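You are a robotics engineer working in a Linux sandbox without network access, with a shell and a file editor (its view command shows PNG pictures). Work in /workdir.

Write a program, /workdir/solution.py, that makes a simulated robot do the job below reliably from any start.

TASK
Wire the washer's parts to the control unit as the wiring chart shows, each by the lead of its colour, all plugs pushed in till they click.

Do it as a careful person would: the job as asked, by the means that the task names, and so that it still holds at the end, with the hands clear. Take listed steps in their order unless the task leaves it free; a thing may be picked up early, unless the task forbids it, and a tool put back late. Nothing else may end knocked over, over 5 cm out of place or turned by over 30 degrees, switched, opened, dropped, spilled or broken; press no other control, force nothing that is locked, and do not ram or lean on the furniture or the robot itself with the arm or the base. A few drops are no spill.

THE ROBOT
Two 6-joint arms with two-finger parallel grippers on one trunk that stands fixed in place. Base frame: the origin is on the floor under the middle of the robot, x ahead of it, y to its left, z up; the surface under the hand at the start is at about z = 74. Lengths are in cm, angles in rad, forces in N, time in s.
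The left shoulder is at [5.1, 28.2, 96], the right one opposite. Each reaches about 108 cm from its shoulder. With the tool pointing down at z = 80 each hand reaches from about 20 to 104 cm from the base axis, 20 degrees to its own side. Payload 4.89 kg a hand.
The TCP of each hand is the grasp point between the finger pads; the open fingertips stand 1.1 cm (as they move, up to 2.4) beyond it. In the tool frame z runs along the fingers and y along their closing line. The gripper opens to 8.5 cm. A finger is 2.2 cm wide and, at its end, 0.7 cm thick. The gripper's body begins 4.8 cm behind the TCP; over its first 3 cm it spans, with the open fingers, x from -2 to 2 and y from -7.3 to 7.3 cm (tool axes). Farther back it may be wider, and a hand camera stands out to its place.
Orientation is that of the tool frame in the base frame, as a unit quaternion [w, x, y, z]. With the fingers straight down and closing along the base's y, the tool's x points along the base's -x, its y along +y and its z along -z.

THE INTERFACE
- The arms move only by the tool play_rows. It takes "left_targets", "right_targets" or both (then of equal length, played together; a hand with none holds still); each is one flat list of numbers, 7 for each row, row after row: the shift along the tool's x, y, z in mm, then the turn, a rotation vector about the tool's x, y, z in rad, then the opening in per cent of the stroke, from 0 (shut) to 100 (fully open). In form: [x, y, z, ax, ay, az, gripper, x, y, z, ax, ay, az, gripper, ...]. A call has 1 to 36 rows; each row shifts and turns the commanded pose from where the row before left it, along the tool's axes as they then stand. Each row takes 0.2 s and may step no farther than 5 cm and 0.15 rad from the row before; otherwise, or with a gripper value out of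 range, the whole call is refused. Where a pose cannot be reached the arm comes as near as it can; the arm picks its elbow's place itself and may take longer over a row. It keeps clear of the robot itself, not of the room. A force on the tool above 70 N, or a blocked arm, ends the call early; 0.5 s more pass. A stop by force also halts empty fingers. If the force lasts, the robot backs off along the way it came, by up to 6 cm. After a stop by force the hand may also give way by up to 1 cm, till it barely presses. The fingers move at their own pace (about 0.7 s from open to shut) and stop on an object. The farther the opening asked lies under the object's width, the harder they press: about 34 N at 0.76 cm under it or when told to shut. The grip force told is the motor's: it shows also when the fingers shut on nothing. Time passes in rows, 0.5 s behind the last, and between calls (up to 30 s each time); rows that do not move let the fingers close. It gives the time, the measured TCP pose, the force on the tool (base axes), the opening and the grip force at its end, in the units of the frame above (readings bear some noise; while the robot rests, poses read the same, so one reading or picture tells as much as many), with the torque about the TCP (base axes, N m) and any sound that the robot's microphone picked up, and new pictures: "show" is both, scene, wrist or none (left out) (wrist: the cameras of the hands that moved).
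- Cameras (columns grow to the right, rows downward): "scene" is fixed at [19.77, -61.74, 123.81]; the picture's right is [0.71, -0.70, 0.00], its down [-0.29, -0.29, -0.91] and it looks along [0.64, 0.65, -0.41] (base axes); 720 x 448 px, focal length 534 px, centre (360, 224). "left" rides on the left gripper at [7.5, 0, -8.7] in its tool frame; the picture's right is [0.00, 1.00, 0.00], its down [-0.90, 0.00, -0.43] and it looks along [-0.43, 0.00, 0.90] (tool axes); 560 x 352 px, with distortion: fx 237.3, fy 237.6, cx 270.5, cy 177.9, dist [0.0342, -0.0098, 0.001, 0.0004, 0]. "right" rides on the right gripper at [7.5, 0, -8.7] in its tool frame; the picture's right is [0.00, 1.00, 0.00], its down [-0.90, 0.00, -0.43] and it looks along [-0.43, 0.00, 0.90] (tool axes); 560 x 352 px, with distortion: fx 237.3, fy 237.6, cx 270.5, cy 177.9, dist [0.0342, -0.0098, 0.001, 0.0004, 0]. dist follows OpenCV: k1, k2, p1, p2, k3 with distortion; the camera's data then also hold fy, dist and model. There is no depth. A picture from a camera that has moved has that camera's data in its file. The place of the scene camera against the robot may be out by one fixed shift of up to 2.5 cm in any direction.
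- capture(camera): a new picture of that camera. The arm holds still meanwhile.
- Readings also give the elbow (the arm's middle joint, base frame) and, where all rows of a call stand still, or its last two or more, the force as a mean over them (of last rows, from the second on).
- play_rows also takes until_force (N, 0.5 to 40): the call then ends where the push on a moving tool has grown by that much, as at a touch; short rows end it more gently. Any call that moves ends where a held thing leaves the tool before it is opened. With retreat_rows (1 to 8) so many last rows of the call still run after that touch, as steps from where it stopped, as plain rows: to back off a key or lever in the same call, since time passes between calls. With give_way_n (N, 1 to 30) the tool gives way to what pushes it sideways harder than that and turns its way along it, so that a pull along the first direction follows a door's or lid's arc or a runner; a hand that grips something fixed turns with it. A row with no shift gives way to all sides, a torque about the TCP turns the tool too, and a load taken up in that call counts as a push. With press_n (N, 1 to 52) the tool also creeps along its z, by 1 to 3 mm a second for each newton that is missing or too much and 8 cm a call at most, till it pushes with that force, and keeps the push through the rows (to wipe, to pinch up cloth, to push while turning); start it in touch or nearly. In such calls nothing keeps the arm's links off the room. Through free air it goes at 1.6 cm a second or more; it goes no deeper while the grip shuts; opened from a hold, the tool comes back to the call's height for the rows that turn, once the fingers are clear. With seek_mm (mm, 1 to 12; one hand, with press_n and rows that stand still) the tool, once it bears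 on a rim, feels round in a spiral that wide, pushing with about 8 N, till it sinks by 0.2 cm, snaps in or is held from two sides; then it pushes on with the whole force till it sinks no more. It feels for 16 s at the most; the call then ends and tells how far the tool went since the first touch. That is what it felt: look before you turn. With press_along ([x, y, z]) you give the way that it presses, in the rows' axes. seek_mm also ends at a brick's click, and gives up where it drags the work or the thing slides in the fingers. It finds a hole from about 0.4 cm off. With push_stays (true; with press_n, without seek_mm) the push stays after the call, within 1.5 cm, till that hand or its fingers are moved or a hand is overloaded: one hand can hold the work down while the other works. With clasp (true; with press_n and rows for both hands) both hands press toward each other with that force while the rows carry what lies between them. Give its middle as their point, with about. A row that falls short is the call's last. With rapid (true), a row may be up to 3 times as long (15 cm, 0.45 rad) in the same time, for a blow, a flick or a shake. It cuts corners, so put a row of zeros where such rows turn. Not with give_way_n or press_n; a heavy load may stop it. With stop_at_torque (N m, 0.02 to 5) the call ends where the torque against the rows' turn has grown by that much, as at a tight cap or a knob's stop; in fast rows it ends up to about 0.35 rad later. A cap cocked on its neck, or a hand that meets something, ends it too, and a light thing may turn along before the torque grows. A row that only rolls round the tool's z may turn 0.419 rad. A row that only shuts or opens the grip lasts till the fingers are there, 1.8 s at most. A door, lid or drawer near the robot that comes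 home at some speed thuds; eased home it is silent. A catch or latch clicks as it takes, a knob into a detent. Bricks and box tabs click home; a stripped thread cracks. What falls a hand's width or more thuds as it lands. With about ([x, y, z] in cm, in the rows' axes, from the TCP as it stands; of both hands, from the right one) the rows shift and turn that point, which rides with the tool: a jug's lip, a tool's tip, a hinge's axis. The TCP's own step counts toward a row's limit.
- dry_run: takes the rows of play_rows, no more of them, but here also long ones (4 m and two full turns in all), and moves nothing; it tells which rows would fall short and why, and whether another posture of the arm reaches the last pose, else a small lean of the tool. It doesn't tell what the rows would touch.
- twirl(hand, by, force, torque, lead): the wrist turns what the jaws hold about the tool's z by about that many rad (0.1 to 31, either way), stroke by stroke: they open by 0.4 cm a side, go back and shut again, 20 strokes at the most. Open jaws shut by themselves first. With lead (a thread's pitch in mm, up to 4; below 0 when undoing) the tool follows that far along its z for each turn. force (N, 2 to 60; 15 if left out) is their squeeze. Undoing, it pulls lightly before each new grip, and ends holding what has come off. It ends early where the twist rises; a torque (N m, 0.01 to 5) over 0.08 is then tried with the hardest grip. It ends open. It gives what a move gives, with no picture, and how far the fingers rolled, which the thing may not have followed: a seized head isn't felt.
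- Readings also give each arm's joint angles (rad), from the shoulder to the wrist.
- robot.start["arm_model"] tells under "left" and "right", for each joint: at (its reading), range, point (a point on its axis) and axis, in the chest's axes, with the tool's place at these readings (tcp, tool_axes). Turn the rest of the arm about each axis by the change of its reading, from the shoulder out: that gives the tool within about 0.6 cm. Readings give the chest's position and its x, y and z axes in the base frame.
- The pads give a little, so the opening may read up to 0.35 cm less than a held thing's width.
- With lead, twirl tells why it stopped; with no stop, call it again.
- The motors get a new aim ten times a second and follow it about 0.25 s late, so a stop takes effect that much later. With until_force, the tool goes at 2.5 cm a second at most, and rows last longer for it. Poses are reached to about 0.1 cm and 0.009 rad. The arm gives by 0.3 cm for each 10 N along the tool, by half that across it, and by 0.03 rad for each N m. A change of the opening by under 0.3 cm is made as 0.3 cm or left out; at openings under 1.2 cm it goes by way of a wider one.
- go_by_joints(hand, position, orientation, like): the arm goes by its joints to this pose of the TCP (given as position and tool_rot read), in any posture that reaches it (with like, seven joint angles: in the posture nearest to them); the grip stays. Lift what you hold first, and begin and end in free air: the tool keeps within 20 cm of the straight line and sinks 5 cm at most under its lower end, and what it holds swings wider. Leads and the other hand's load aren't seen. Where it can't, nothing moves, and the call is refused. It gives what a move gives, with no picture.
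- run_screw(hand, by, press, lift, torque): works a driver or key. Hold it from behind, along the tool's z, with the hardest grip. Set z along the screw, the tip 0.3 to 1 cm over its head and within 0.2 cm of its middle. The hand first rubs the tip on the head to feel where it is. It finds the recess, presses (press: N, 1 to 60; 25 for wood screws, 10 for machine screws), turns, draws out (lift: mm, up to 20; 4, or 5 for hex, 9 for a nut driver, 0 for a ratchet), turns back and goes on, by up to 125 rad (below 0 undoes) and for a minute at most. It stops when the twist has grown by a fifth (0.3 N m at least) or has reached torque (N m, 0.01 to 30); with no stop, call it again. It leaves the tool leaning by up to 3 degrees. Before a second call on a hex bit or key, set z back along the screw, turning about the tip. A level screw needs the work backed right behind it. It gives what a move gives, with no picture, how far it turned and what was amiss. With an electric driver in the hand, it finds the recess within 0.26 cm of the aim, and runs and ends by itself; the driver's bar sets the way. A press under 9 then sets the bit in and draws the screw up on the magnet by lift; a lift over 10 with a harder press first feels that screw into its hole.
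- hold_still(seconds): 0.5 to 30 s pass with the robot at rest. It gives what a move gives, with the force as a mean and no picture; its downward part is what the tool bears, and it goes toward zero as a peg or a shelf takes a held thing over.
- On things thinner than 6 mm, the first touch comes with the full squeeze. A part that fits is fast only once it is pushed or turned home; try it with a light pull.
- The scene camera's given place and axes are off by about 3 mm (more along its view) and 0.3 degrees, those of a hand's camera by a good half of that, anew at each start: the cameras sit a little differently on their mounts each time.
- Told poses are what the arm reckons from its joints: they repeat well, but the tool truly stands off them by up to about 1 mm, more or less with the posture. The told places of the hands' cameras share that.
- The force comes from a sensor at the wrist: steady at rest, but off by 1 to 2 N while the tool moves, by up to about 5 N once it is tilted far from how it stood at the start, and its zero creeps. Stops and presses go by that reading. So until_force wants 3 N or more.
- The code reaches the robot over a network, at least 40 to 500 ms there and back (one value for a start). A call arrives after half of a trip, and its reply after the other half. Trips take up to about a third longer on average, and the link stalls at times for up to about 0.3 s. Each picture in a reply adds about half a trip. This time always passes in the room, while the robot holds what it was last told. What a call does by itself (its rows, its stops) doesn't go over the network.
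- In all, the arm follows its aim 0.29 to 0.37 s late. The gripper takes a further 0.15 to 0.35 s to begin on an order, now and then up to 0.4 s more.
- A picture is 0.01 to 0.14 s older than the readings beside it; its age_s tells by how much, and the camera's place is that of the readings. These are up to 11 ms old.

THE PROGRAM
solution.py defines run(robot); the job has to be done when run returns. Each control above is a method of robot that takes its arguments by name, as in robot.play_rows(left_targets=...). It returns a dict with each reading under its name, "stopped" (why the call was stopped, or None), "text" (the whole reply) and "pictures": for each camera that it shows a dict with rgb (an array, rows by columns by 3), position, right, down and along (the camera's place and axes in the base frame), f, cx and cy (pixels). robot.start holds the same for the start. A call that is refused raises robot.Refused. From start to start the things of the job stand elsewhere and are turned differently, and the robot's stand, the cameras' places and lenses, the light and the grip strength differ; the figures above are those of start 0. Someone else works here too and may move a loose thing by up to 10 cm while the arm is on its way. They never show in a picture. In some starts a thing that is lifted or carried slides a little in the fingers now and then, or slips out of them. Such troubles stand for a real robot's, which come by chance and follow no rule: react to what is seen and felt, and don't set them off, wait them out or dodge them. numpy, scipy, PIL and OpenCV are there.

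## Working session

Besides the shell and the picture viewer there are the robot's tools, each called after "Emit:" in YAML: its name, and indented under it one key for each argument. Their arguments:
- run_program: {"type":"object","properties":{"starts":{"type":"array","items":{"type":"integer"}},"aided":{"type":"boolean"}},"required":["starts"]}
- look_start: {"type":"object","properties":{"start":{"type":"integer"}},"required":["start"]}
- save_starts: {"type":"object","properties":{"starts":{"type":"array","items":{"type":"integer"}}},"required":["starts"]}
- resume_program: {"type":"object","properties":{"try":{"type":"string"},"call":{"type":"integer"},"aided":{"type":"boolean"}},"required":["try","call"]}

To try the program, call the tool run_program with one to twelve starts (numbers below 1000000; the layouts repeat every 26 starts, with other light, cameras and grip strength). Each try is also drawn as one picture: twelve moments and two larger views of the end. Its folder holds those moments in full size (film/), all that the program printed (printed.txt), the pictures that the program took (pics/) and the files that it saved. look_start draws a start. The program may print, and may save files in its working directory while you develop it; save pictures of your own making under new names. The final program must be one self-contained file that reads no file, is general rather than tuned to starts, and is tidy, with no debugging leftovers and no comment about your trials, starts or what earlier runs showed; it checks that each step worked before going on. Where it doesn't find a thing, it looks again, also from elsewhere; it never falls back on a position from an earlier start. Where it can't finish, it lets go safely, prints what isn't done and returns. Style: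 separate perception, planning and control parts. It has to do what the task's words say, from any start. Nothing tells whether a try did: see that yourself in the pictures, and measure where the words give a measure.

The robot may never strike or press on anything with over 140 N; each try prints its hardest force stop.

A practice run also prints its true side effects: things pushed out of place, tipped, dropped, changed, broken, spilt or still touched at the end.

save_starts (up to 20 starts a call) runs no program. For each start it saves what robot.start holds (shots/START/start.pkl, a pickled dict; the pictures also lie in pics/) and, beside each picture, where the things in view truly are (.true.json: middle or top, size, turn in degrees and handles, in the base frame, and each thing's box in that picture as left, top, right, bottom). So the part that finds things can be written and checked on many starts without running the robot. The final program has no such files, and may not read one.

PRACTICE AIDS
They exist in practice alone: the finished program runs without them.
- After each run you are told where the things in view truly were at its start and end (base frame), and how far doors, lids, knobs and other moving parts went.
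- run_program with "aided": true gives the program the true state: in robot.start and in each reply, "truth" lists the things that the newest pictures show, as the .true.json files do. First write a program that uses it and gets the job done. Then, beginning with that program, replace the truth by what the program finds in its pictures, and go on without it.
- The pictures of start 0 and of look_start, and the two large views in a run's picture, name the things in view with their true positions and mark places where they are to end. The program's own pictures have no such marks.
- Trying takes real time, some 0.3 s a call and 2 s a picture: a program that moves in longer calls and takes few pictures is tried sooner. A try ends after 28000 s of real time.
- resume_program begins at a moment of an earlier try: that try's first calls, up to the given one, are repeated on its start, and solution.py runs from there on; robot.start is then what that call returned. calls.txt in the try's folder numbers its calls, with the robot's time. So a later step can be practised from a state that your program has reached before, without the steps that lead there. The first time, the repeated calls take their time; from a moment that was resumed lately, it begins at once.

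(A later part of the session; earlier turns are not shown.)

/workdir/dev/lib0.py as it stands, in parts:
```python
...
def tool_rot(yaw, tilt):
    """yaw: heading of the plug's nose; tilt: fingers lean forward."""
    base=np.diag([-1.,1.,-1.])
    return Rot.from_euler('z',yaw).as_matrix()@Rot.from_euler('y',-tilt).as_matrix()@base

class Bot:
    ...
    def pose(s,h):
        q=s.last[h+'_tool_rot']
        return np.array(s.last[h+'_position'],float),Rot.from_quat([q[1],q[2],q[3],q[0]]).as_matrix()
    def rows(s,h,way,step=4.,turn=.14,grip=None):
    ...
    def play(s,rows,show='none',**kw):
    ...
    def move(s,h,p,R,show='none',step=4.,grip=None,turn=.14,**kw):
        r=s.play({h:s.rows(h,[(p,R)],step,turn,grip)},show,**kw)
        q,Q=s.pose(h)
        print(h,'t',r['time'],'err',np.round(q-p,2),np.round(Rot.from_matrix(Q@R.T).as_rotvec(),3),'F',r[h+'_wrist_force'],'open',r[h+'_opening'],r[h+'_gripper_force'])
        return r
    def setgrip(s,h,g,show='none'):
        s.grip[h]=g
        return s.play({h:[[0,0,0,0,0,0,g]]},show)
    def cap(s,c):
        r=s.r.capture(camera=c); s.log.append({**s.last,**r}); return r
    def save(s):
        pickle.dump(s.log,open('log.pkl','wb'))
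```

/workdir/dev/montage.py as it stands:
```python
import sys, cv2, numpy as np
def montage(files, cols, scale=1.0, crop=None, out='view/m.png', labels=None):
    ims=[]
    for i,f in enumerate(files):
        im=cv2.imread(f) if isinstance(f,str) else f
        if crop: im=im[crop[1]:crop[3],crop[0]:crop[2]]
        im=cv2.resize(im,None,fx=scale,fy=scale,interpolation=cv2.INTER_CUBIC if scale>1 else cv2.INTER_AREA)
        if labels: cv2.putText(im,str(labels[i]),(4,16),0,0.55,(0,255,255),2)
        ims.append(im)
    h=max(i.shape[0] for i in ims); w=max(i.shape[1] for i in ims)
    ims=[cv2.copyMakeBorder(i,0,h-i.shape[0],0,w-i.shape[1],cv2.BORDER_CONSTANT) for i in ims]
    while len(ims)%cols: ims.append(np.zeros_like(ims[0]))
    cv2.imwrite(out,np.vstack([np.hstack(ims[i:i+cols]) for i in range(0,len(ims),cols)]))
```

View /workdir/view/a.png

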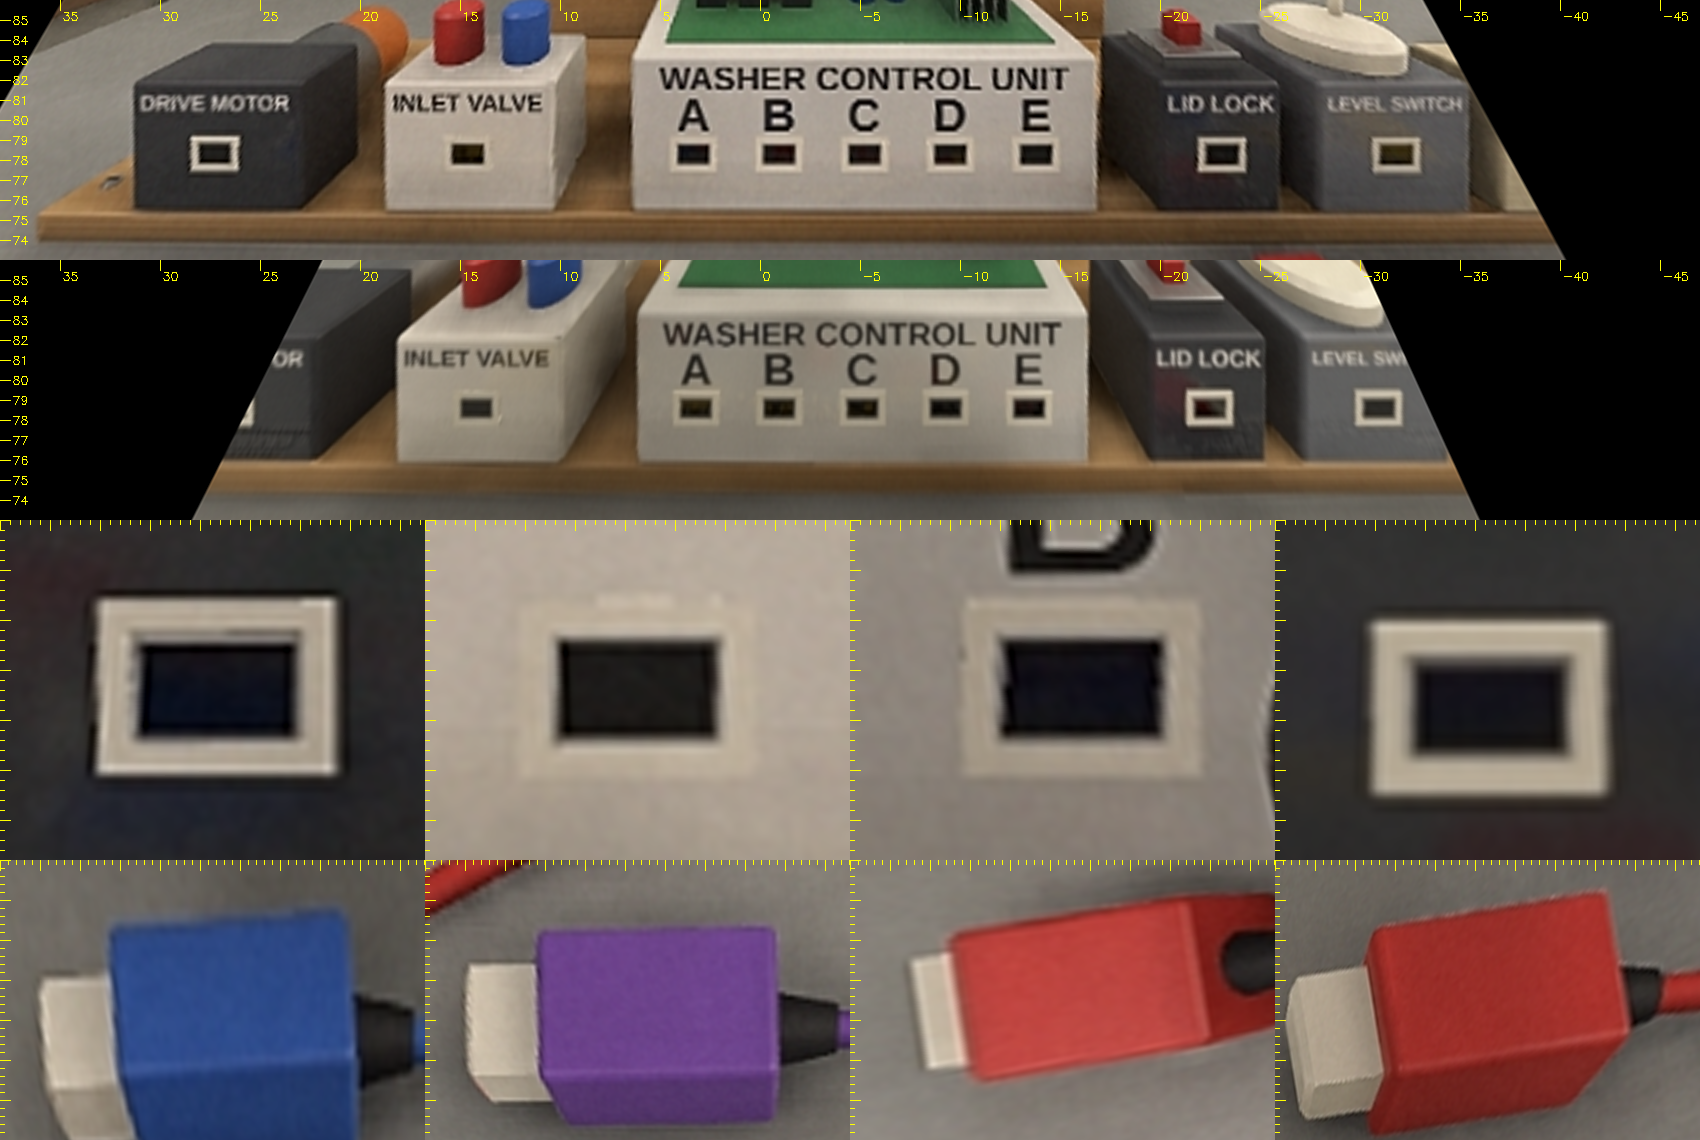

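```bash
cd /workdir; cat > dev/e2.py <<'E'
def short(r,h):
    return [l for l in r['text'].split('\n') if not any(k in l for k in ('joint','elbow','chest','left_' if h=='right' else 'right_'))]
def run(robot):
    b=Bot(robot); D=np.radians
    T={}
    for t in robot.start['truth']:
        if 'plug' in t['name']: T[t['name'].split()[0],'left' if t['centre'][1]>0 else 'right']=t
    th=D(15)
    def do(col,h,S,off,mode):
        t=T[col,h]; yaw=D(t['yaw']+90); c=np.array(t['centre']); n=np.array([np.cos(yaw),np.sin(yaw),0])
        R=tool_rot(yaw,th); tip=c-0.5*n; tip[2]=74.58; p=tip-2.4*R[:,2]
        b.move(h,p+[0,0,6],R,'wrist',grip=38)
        b.move(h,p,R,'wrist',step=2)
        r=b.setgrip(h,0,'wrist'); print(short(r,h))
        p,R=b.pose(h)
        nose=R.T@(c+2*n-p); nose[1]=0
        b.move(h,p+[0,0,8],R,'wrist')
        R=tool_rot(0,th); S=np.array(S)+off
        b.move(h,S-[3,0,-3]-R@nose,R,'both')
        b.move(h,S-[.5,0,0]-R@nose,R,'both')
        b.move(h,S-[.5,0,0]-R@nose,R)
        ax=R.T@[1,0,0]
        if mode=='steps':
            for k in range(12):
                r=b.play({h:[[*(ax*2),0,0,0,0]]}); p,Q=b.pose(h)
                print('   nose',np.round(p+Q@nose-S+off,2),r[h+'_wrist_force'],r[h+'_torque'],r.get('sound'),[k for k in r if 'soun' in k or 'hear' in k])
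                if 'click' in r['text']: print(short(r,h))
                if abs(r[h+'_wrist_force'][0])>45: break
        else:
            r=b.play({h:[[0,0,0,0,0,0,0]]*3},press_n=35,seek_mm=5,press_along=list(ax)); p,Q=b.pose(h)
            print('   nose',np.round(p+Q@nose-S+off,2),short(r,h))
        b.cap(h)
        r=b.setgrip(h,35,'wrist'); print(short(r,h))
        p,R=b.pose(h)
        b.move(h,p+[-1,0,6],R,'both')
        b.move(h,[68,25 if h=='left' else -25,90],R)
    do('green','left',[86.3,-5.0,78.45],np.array([0,0,0]),'steps')
    do('green','right',[86.3,-31.0,78.45],np.array([0,0.25,0.15]),'seek')
    do('red','left',[86.3,27.05,78.45],np.array([0,.15,0]),'steps')
    b.save()
E
cat dev/lib0.py dev/e2.py > solution.py
```

```text
(no output)
```

Emit:
run_program:
  starts: [0]
  aided: true

```text
start 0: the program ran to its end; ended at 111 s after 58 calls; force stops 0; side effects: none; picture: runs/004_start0/film.png
truly, at the start (base frame, cm): red lead middle [78.9, 3.8, 74.5]; red plug middle [73.0, 31.2, 74.8], turned 9.0 degrees; red plug middle [82.8, -24.0, 74.8], turned -178.0 degrees; blue lead middle [77.4, 0.2, 74.3]; blue plug middle [78.4, 27.9, 74.8], turned 4.0 degrees; blue plug middle [76.3, -27.5, 74.8], turned -178.0 degrees; yellow lead middle [80.1, -10.7, 74.3]; yellow plug middle [80.7, 16.9, 74.8], turned 3.0 degrees; yellow plug middle [78.4, -38.3, 74.8], turned -177.0 degrees; green lead middle [66.8, -3.6, 74.3]; green plug middle [68.3, 24.5, 74.8], turned -3.0 degrees; green plug middle [65.2, -31.6, 74.8], turned 177.0 degrees; purple lead middle [73.7, -10.5, 74.3]; purple plug middle [73.0, 17.6, 74.8], turned 1.0 degrees; purple plug middle [74.4, -38.6, 74.8], turned -179.0 degrees
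truly, at the end (base frame, cm): red lead middle [78.0, 6.4, 74.8]; red plug middle [80.8, 33.6, 75.0], turned -22.0 degrees; red plug middle [82.8, -20.9, 74.8], turned -169.0 degrees; blue lead middle [77.3, 0.2, 74.3]; blue plug middle [78.4, 28.0, 74.8], turned 5.0 degrees; blue plug middle [76.3, -27.5, 74.8], turned -178.0 degrees; yellow lead middle [80.1, -10.7, 74.3]; yellow plug middle [80.7, 16.9, 74.8], turned 4.0 degrees; yellow plug middle [78.4, -38.3, 74.8], turned -177.0 degrees; green lead middle [64.3, -13.6, 74.8]; green plug middle [85.0, -5.0, 78.5], turned -90.0 degrees; green plug middle [65.3, -34.3, 74.8], turned -147.0 degrees; purple lead middle [73.7, -10.5, 74.3]; purple plug middle [73.0, 17.6, 74.8], turned 2.0 degrees; purple plug middle [74.4, -38.6, 74.8], turned -179.0 degrees
 'right_wrist_force: [-3.9, 2.1, 0.9]', 'right_mean force: [-2.9, 2.11, 0.74]', 'right_torque: [-0.04, 0.04, -0.08]', 'right_opening: 3.0', 'right_gripper_force: 0.1']
right t 73.5 err [ 0.3  -0.27  0.06] [-0.012 -0.012  0.001] F [-1.0, 0.8, -0.2] open 3.0 0.1
right t 75.9 err [0.04 0.1  0.11] [ 0.003 -0.006 -0.006] F [-0.3, 0.2, 0.4] open 3.0 0.0
left t 79.4 err [ 0.03 -0.02 -0.04] [-0.006  0.001  0.006] F [-0.6, -0.6, 0.6] open 3.27 0.1
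left t 81.1 err [-0.08 -0.03  0.03] [ 0.002 -0.004 -0.003] F [-0.1, -0.3, 1.2] open 3.27 0.0
['time: 83.0', 'left_position: [73.15, 30.1, 76.94]', 'left_tool_rot: [-0.087, 0.753, -0.645, -0.098]', 'left_wrist_force: [-0.3, 0.1, 0.7]', 'left_mean force: [-0.12, -0.15, 0.73]', 'left_torque: [-0.07, -0.03, -0.02]', 'left_opening: 1.89', 'left_gripper_force: 34.2']
left t 84.4 err [ 0.    0.01 -0.03] [0.001 0.002 0.   ] F [-0.3, -0.2, -0.1] open 1.89 34.0
left t 88.1 err [ 0.03 -0.01 -0.01] [-0.002  0.001 -0.   ] F [-0.6, 0.9, 1.2] open 1.92 34.3
left t 89.5 err [-0.01  0.05 -0.  ] [-0.002 -0.001  0.002] F [0.4, 0.7, 0.7] open 1.92 33.8
left t 91.0 err [ 0.05 -0.02 -0.02] [-0.002  0.001  0.002] F [0.5, 0.9, 0.8] open 1.92 33.8
   nose [-0.3   0.14 -0.02] [0.1, 0.5, 0.6] [-0.1, 0.05, 0.03] None []
   nose [-0.29  0.14 -0.03] [-3.9, 0.7, 1.9] [-0.12, 0.13, 0.05] None []
   nose [-0.29  0.14 -0.02] [-14.1, 1.1, 3.0] [-0.09, 0.25, 0.13] None []
   nose [-0.28  0.15 -0.02] [-19.5, 1.2, 3.5] [-0.05, 0.3, 0.18] None []
   nose [-0.29  0.14 -0.02] [-23.6, 1.7, 4.7] [-0.07, 0.38, 0.21] None []
   nose [-0.29  0.15 -0.06] [-32.4, 1.8, 6.3] [-0.03, 0.46, 0.26] None []
   nose [-0.26  0.14 -0.08] [-35.7, 2.0, 6.5] [-0.03, 0.56, 0.3] None []
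   nose [-0.17  0.14 -0.15] [-36.8, 2.0, 5.5] [-0.03, 0.67, 0.3] None []
   nose [ 0.07  0.13 -0.18] [-37.8, 1.9, 5.5] [0.0, 0.74, 0.29] None []
   nose [ 0.26  0.14 -0.2 ] [-37.2, 2.0, 6.3] [-0.03, 0.69, 0.3] None []
   nose [ 0.44  0.14 -0.23] [-39.0, 2.0, 5.4] [-0.01, 0.67, 0.31] None []
   nose [ 0.62  0.12 -0.23] [-39.0, 2.5, 3.3] [-0.08, 0.75, 0.29] None []
['time: 107.5', 'left_position: [83.89, 27.17, 80.43]', 'left_tool_rot: [0.112, -0.003, 0.994, 0.002]', 'left_wrist_force: [-0.4, 1.0, 0.9]', 'left_mean force: [-0.3, 0.81, 0.73]', 'left_torque: [-0.15, -0.01, -0.02]', 'left_opening: 3.0', 'left_gripper_force: 0.2']
left t 109.0 err [0.92 0.03 0.13] [ 0.001 -0.036 -0.008] F [0.3, 0.8, 0.9] open 3.0 0.1
left t 111.2 err [-0.02 -0.06 -0.03] [ 0.    -0.008 -0.   ] F [0.5, 0.2, 0.9] open 3.0 0.0
```

```bash
cd /workdir; head -48 runs/004_start0/printed.txt | cut -c1-900;  python3 - <<'E'
import sys; sys.path.insert(0,'dev')
from geo import *
from montage import *
L=pickle.load(open('runs/004_start0/log.pkl','rb'))
ims=[];lab=[]
for i,l in enumerate(L):
    for k,v in l['pictures'].items():
        if k!='scene': ims.append(v['rgb'][...,::-1].copy()); lab.append(i)
idx=[0,2,4,5,6,7,8,9,11,22,23,24]
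montage([ims[i] for i in idx],3,1,out='view/a.png',labels=[lab[i] for i in idx])
E
```

```text
left t 3.0 err [-0.01 -0.   -0.03] [-0.001  0.004  0.003] F [0.3, 0.2, 0.5] open 3.33 0.0
left t 4.7 err [ 0.01 -0.01  0.05] [-0.001  0.001 -0.002] F [0.3, -0.1, 0.7] open 3.33 0.0
['time: 6.4', 'left_position: [68.22, 23.37, 76.93]', 'left_tool_rot: [0.098, -0.682, 0.719, 0.091]', 'left_wrist_force: [0.1, 0.4, 0.9]', 'left_mean force: [0.16, 0.21, 1.01]', 'left_torque: [-0.1, 0.06, 0.04]', 'left_opening: 1.89', 'left_gripper_force: 33.6']
left t 7.9 err [ 0.02 -0.01 -0.02] [-0.008  0.    -0.   ] F [0.0, -0.3, -0.8] open 1.89 34.1
left t 11.2 err [-0.06  0.01  0.03] [-0.002 -0.003 -0.002] F [-0.2, 1.3, 0.5] open 1.92 33.9
left t 12.6 err [-0.   -0.02  0.03] [ 0.006  0.001 -0.001] F [-0.1, 0.8, 0.6] open 1.92 33.8
left t 14.0 err [ 0.03  0.09 -0.07] [-0.002 -0.003 -0.   ] F [-0.1, 1.0, 0.4] open 1.92 34.3
   nose [-0.28  0.07 -0.03] [0.3, 0.0, 0.6] [-0.01, 0.08, 0.03] None []
   nose [-0.16  0.    0.04] [-3.1, 1.7, 2.3] [-0.08, 0.16, 0.03] None []
   nose [-0.08 -0.    0.04] [-5.6, 0.8, 2.5] [-0.12, 0.18, 0.0] None []
   nose [ 0.01 -0.03  0.04] [-8.3, 0.6, 4.0] [-0.06, 0.18, 0.03] None []
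   nose [ 0.15 -0.03  0.04] [-11.9, 1.2, 4.4] [0.0, 0.16, 0.06] None []
   nose [ 0.2  -0.04  0.05] [-16.0, 2.8, 5.0] [-0.05, 0.21, 0.07] None []
   nose [ 0.25 -0.04  0.04] [-19.4, 4.0, 6.0] [-0.09, 0.26, 0.03] None []
   nose [ 0.28 -0.04  0.04] [-23.8, 5.1, 7.0] [-0.11, 0.33, 0.05] None []
   nose [ 0.7  -0.06  0.02] [-16.7, 3.5, 3.7] [-0.08, 0.33, 0.05] None ['heard']
   nose [ 0.7  -0.06  0.02] [-24.8, 5.5, 5.0] [-0.04, 0.28, 0.03] None []
   nose [ 0.71 -0.05  0.01] [-29.5, 6.3, 6.0] [-0.01, 0.33, 0.08] None []
   nose [ 0.73 -0.05 -0.02] [-34.0, 5.7, 6.9] [0.02, 0.53, 0.11] None []
['time: 31.1', 'left_position: [83.96, -5.05, 80.64]', 'left_tool_rot: [0.12, 0.002, 0.993, 0.002]', 'left_wrist_force: [0.0, 0.5, 1.2]', 'left_mean force: [0.09, 0.98, 1.05]', 'left_torque: [-0.09, 0.05, -0.01]', 'left_opening: 3.0', 'left_gripper_force: 0.0']
left t 32.6 err [ 0.96  0.16 -0.15] [-0.006 -0.02   0.001] F [0.5, 0.5, 0.8] open 3.0 0.0
left t 35.6 err [-0.08 -0.03 -0.03] [-0.    -0.004 -0.   ] F [-0.4, 0.7, 0.9] open 3.0 0.1
right t 39.0 err [ 0.04 -0.03 -0.02] [-0.004  0.003 -0.001] F [1.3, 0.1, -0.3] open 3.24 0.0
right t 40.6 err [-0.02 -0.01  0.07] [ 0.004 -0.004  0.002] F [0.9, 0.9, 0.7] open 3.27 0.2
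['time: 42.5', 'right_position: [65.25, -30.49, 76.89]', 'right_tool_rot: [0.09, 0.719, 0.683, -0.092]', 'right_wrist_force: [1.1, 0.7, -0.4]', 'right_mean force: [0.97, 0.77, 0.25]', 'right_torque: [-0.1, 0.16, -0.05]', 'right_opening: 0.0', 'right_gripper_force: 27.5']
right t 44.0 err [-0.02  0.01  0.03] [0. 0. 0.] F [1.2, 0.1, -0.7] open 0.0 27.5
right t 47.5 err [ 0.08 -0.04  0.05] [ 0.004 -0.001 -0.001] F [-0.8, 0.2, 0.4] open 0.0 27.4
right t 49.0 err [-0.06  0.   -0.09] [-0.004  0.007 -0.003] F [-0.9, 0.4, 0.5] open 0.0 27.1
right t 50.4 err [-0.03  0.06  0.02] [-0.003 -0.009  0.006] F [-0.8, 0.1, 0.5] open 0.0 27.5
   nose [ 1.29 -0.23  0.01] ['time: 69.7', 'right_position: [84.48, -31.12, 80.54]', 'right_tool_rot: [0.129, -0.008, 0.991, -0.031]', 'right_wrist_force: [-9.0, 7.5, 0.3]', 'right_mean force: [-7.84, 3.43, 0.89]', 'right_torque: [0.06, 0.03, 0.05]', 'right_opening: 0.0', 'right_gripper_force: 27.1', 'the right tool went since the first touch: [0.12, -0.34, -0.19]']
['time: 72.1', 'right_position: [84.37, -31.05, 80.51]', 'right_tool_rot: [0.127, -0.008, 0.991, -0.03]', 'right_wrist_force: [-3.9, 2.1, 0.9]', 'right_mean force: [-2.9, 2.11, 0.74]', 'right_torque: [-0.04, 0.04, -0.08]', 'right_opening: 3.0', 'right_gripper_force: 0.1']
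right t 73.5 err [ 0.3  -0.27  0.06] [-0.012 -0.012  0.001] F [-1.0, 0.8, -0.2] open 3.0 0.1
right t 75.9 err [0.04 0.1  0.11] [ 0.003 -0.006 -0.006] F [-0.3, 0.2, 0.4] open 3.0 0.0
left t 79.4 err [ 0.03 -0.02 -0.04] [-0.006  0.001  0.006] F [-0.6, -0.6, 0.6] open 3.27 0.1
left t 81.1 err [-0.08 -0.03  0.03] [ 0.002 -0.004 -0.003] F [-0.1, -0.3, 1.2] open 3.27 0.0
['time: 83.0', 'left_position: [73.15, 30.1, 76.94]', 'left_tool_rot: [-0.087, 0.753, -0.645, -0.098]', 'left_wrist_force: [-0.3, 0.1, 0.7]', 'left_mean force: [-0.12, -0.15, 0.73]', 'left_torque: [-0.07, -0.03, -0.02]', 'left_opening: 1.89', 'left_gripper_force: 34.2']
left t 84.4 err [ 0.    0.01 -0.03] [0.001 0.002 0.   ] F [-0.3, -0.2, -0.1] open 1.89 34.0
left t 88.1 err [ 0.03 -0.01 -0.01] [-0.002  0.001 -0.   ] F [-0.6, 0.9, 1.2] open 1.92 34.3
left t 89.5 err [-0.01  0.05 -0.  ] [-0.002 -0.001  0.002] F [0.4, 0.7, 0.7] open 1.92 33.8
left t 91.0 err [ 0.05 -0.02 -0.02] [-0.002  0.001  0.002] F [0.5, 0.9, 0.8] open 1.92 33.8
   nose [-0.3   0.14 -0.02] [0.1, 0.5, 0.6] [-0.1, 0.05, 0.03] None []
   nose [-0.29  0.14 -0.03] [-3.9, 0.7, 1.9] [-0.12, 0.13, 0.05] None []
   nose [-0.29  0.14 -0.02] [-14.1, 1.1, 3.0] [-0.09, 0.25, 0.13] None []
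   nose [-0.28  0.15 -0.02] [-19.5, 1.2, 3.5] [-0.05, 0.3, 0.18] None []
   nose [-0.29  0.14 -0.02] [-23.6, 1.7, 4.7] [-0.07, 0.38, 0.21] None []
   nose [-0.29  0.15 -0.06] [-32.4, 1.8, 6.3] [-0.03, 0.46, 0.26] None []
   nose [-0.26  0.14 -0.08] [-35.7, 2.0, 6.5] [-0.03, 0.56, 0.3] None []
   nose [-0.17  0.14 -0.15] [-36.8, 2.0, 5.5] [-0.03, 0.67, 0.3] None []
```

View /workdir/view/a.png

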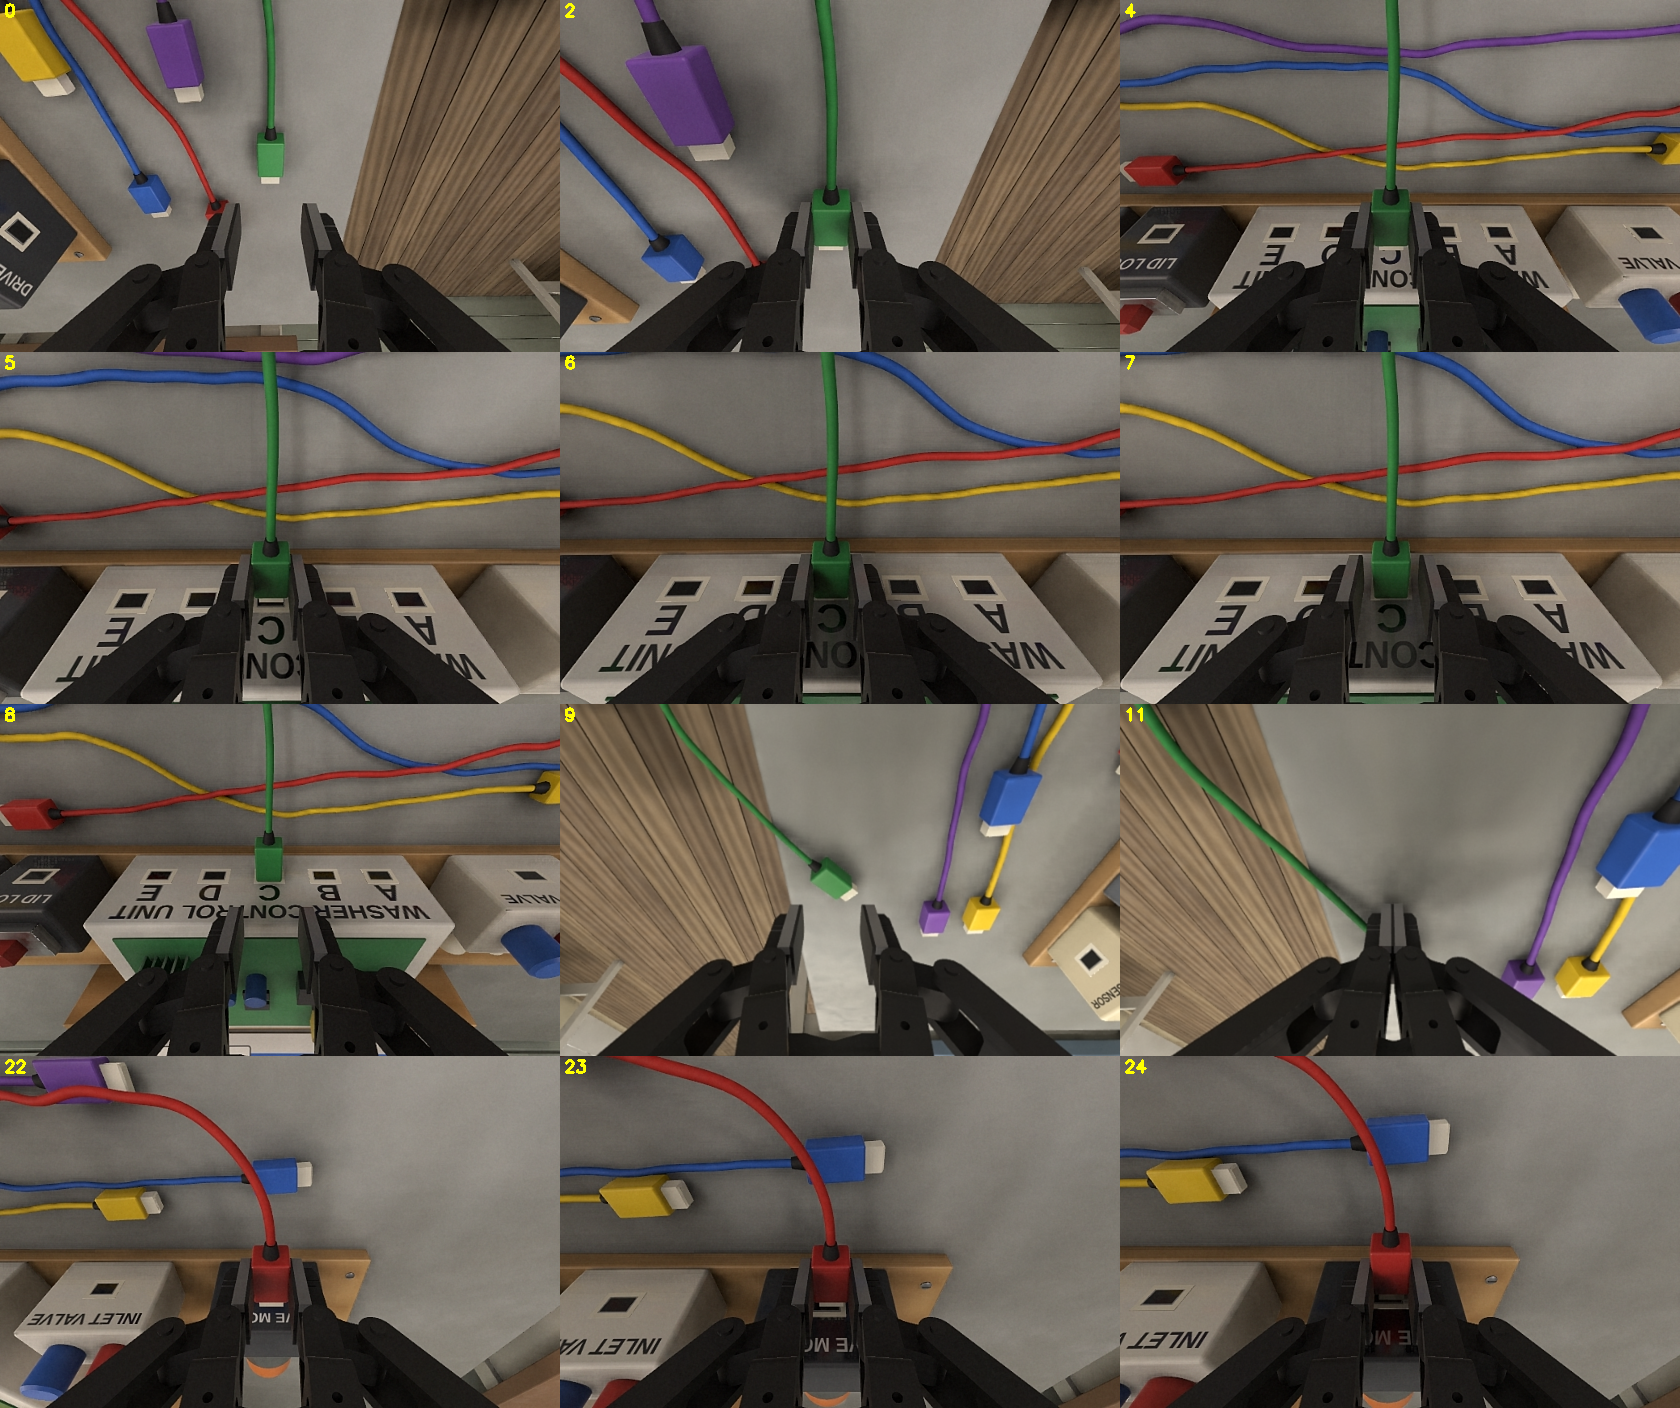

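```bash
cd /workdir; cat > dev/e3.py <<'E'
def run(robot):
    b=Bot(robot); D=np.radians
    def both(pl,Rl,pr,Rr,show='wrist',grip=None):
        b.play({'left':b.rows('left',[(pl,Rl)],grip=grip),'right':b.rows('right',[(pr,Rr)],grip=grip)},show)
    b.log.append(dict(robot.start))
    R=tool_rot(0,D(0)); both([76,26,98],R,[76,-26,98],R)
    R=tool_rot(0,D(15)); both([72,14,98],R,[72,-14,98],R)
    R=tool_rot(0,D(40)); both([74,26,90],R,[74,-26,90],R)
    R=tool_rot(0,D(40)); both([74,12,90],R,[74,-12,90],R)
    R=tool_rot(0,D(40)); both([70,13,84],R,[70,-34,84],R)
    b.move('left',[70,0,92],R,'wrist')
    b.move('left',[84,0,100],tool_rot(0,D(55)),'wrist')
    b.move('left',[90,0,102],tool_rot(0,D(65)),'wrist')
    R=tool_rot(0,D(15)); both([70,25,88],R,[70,-25,88],R,grip=0)
    both([70,25,88],R,[70,-25,88],R,grip=38)
    b.save()
E
cat dev/lib0.py dev/e3.py > solution.py
```

```text
(no output)
```

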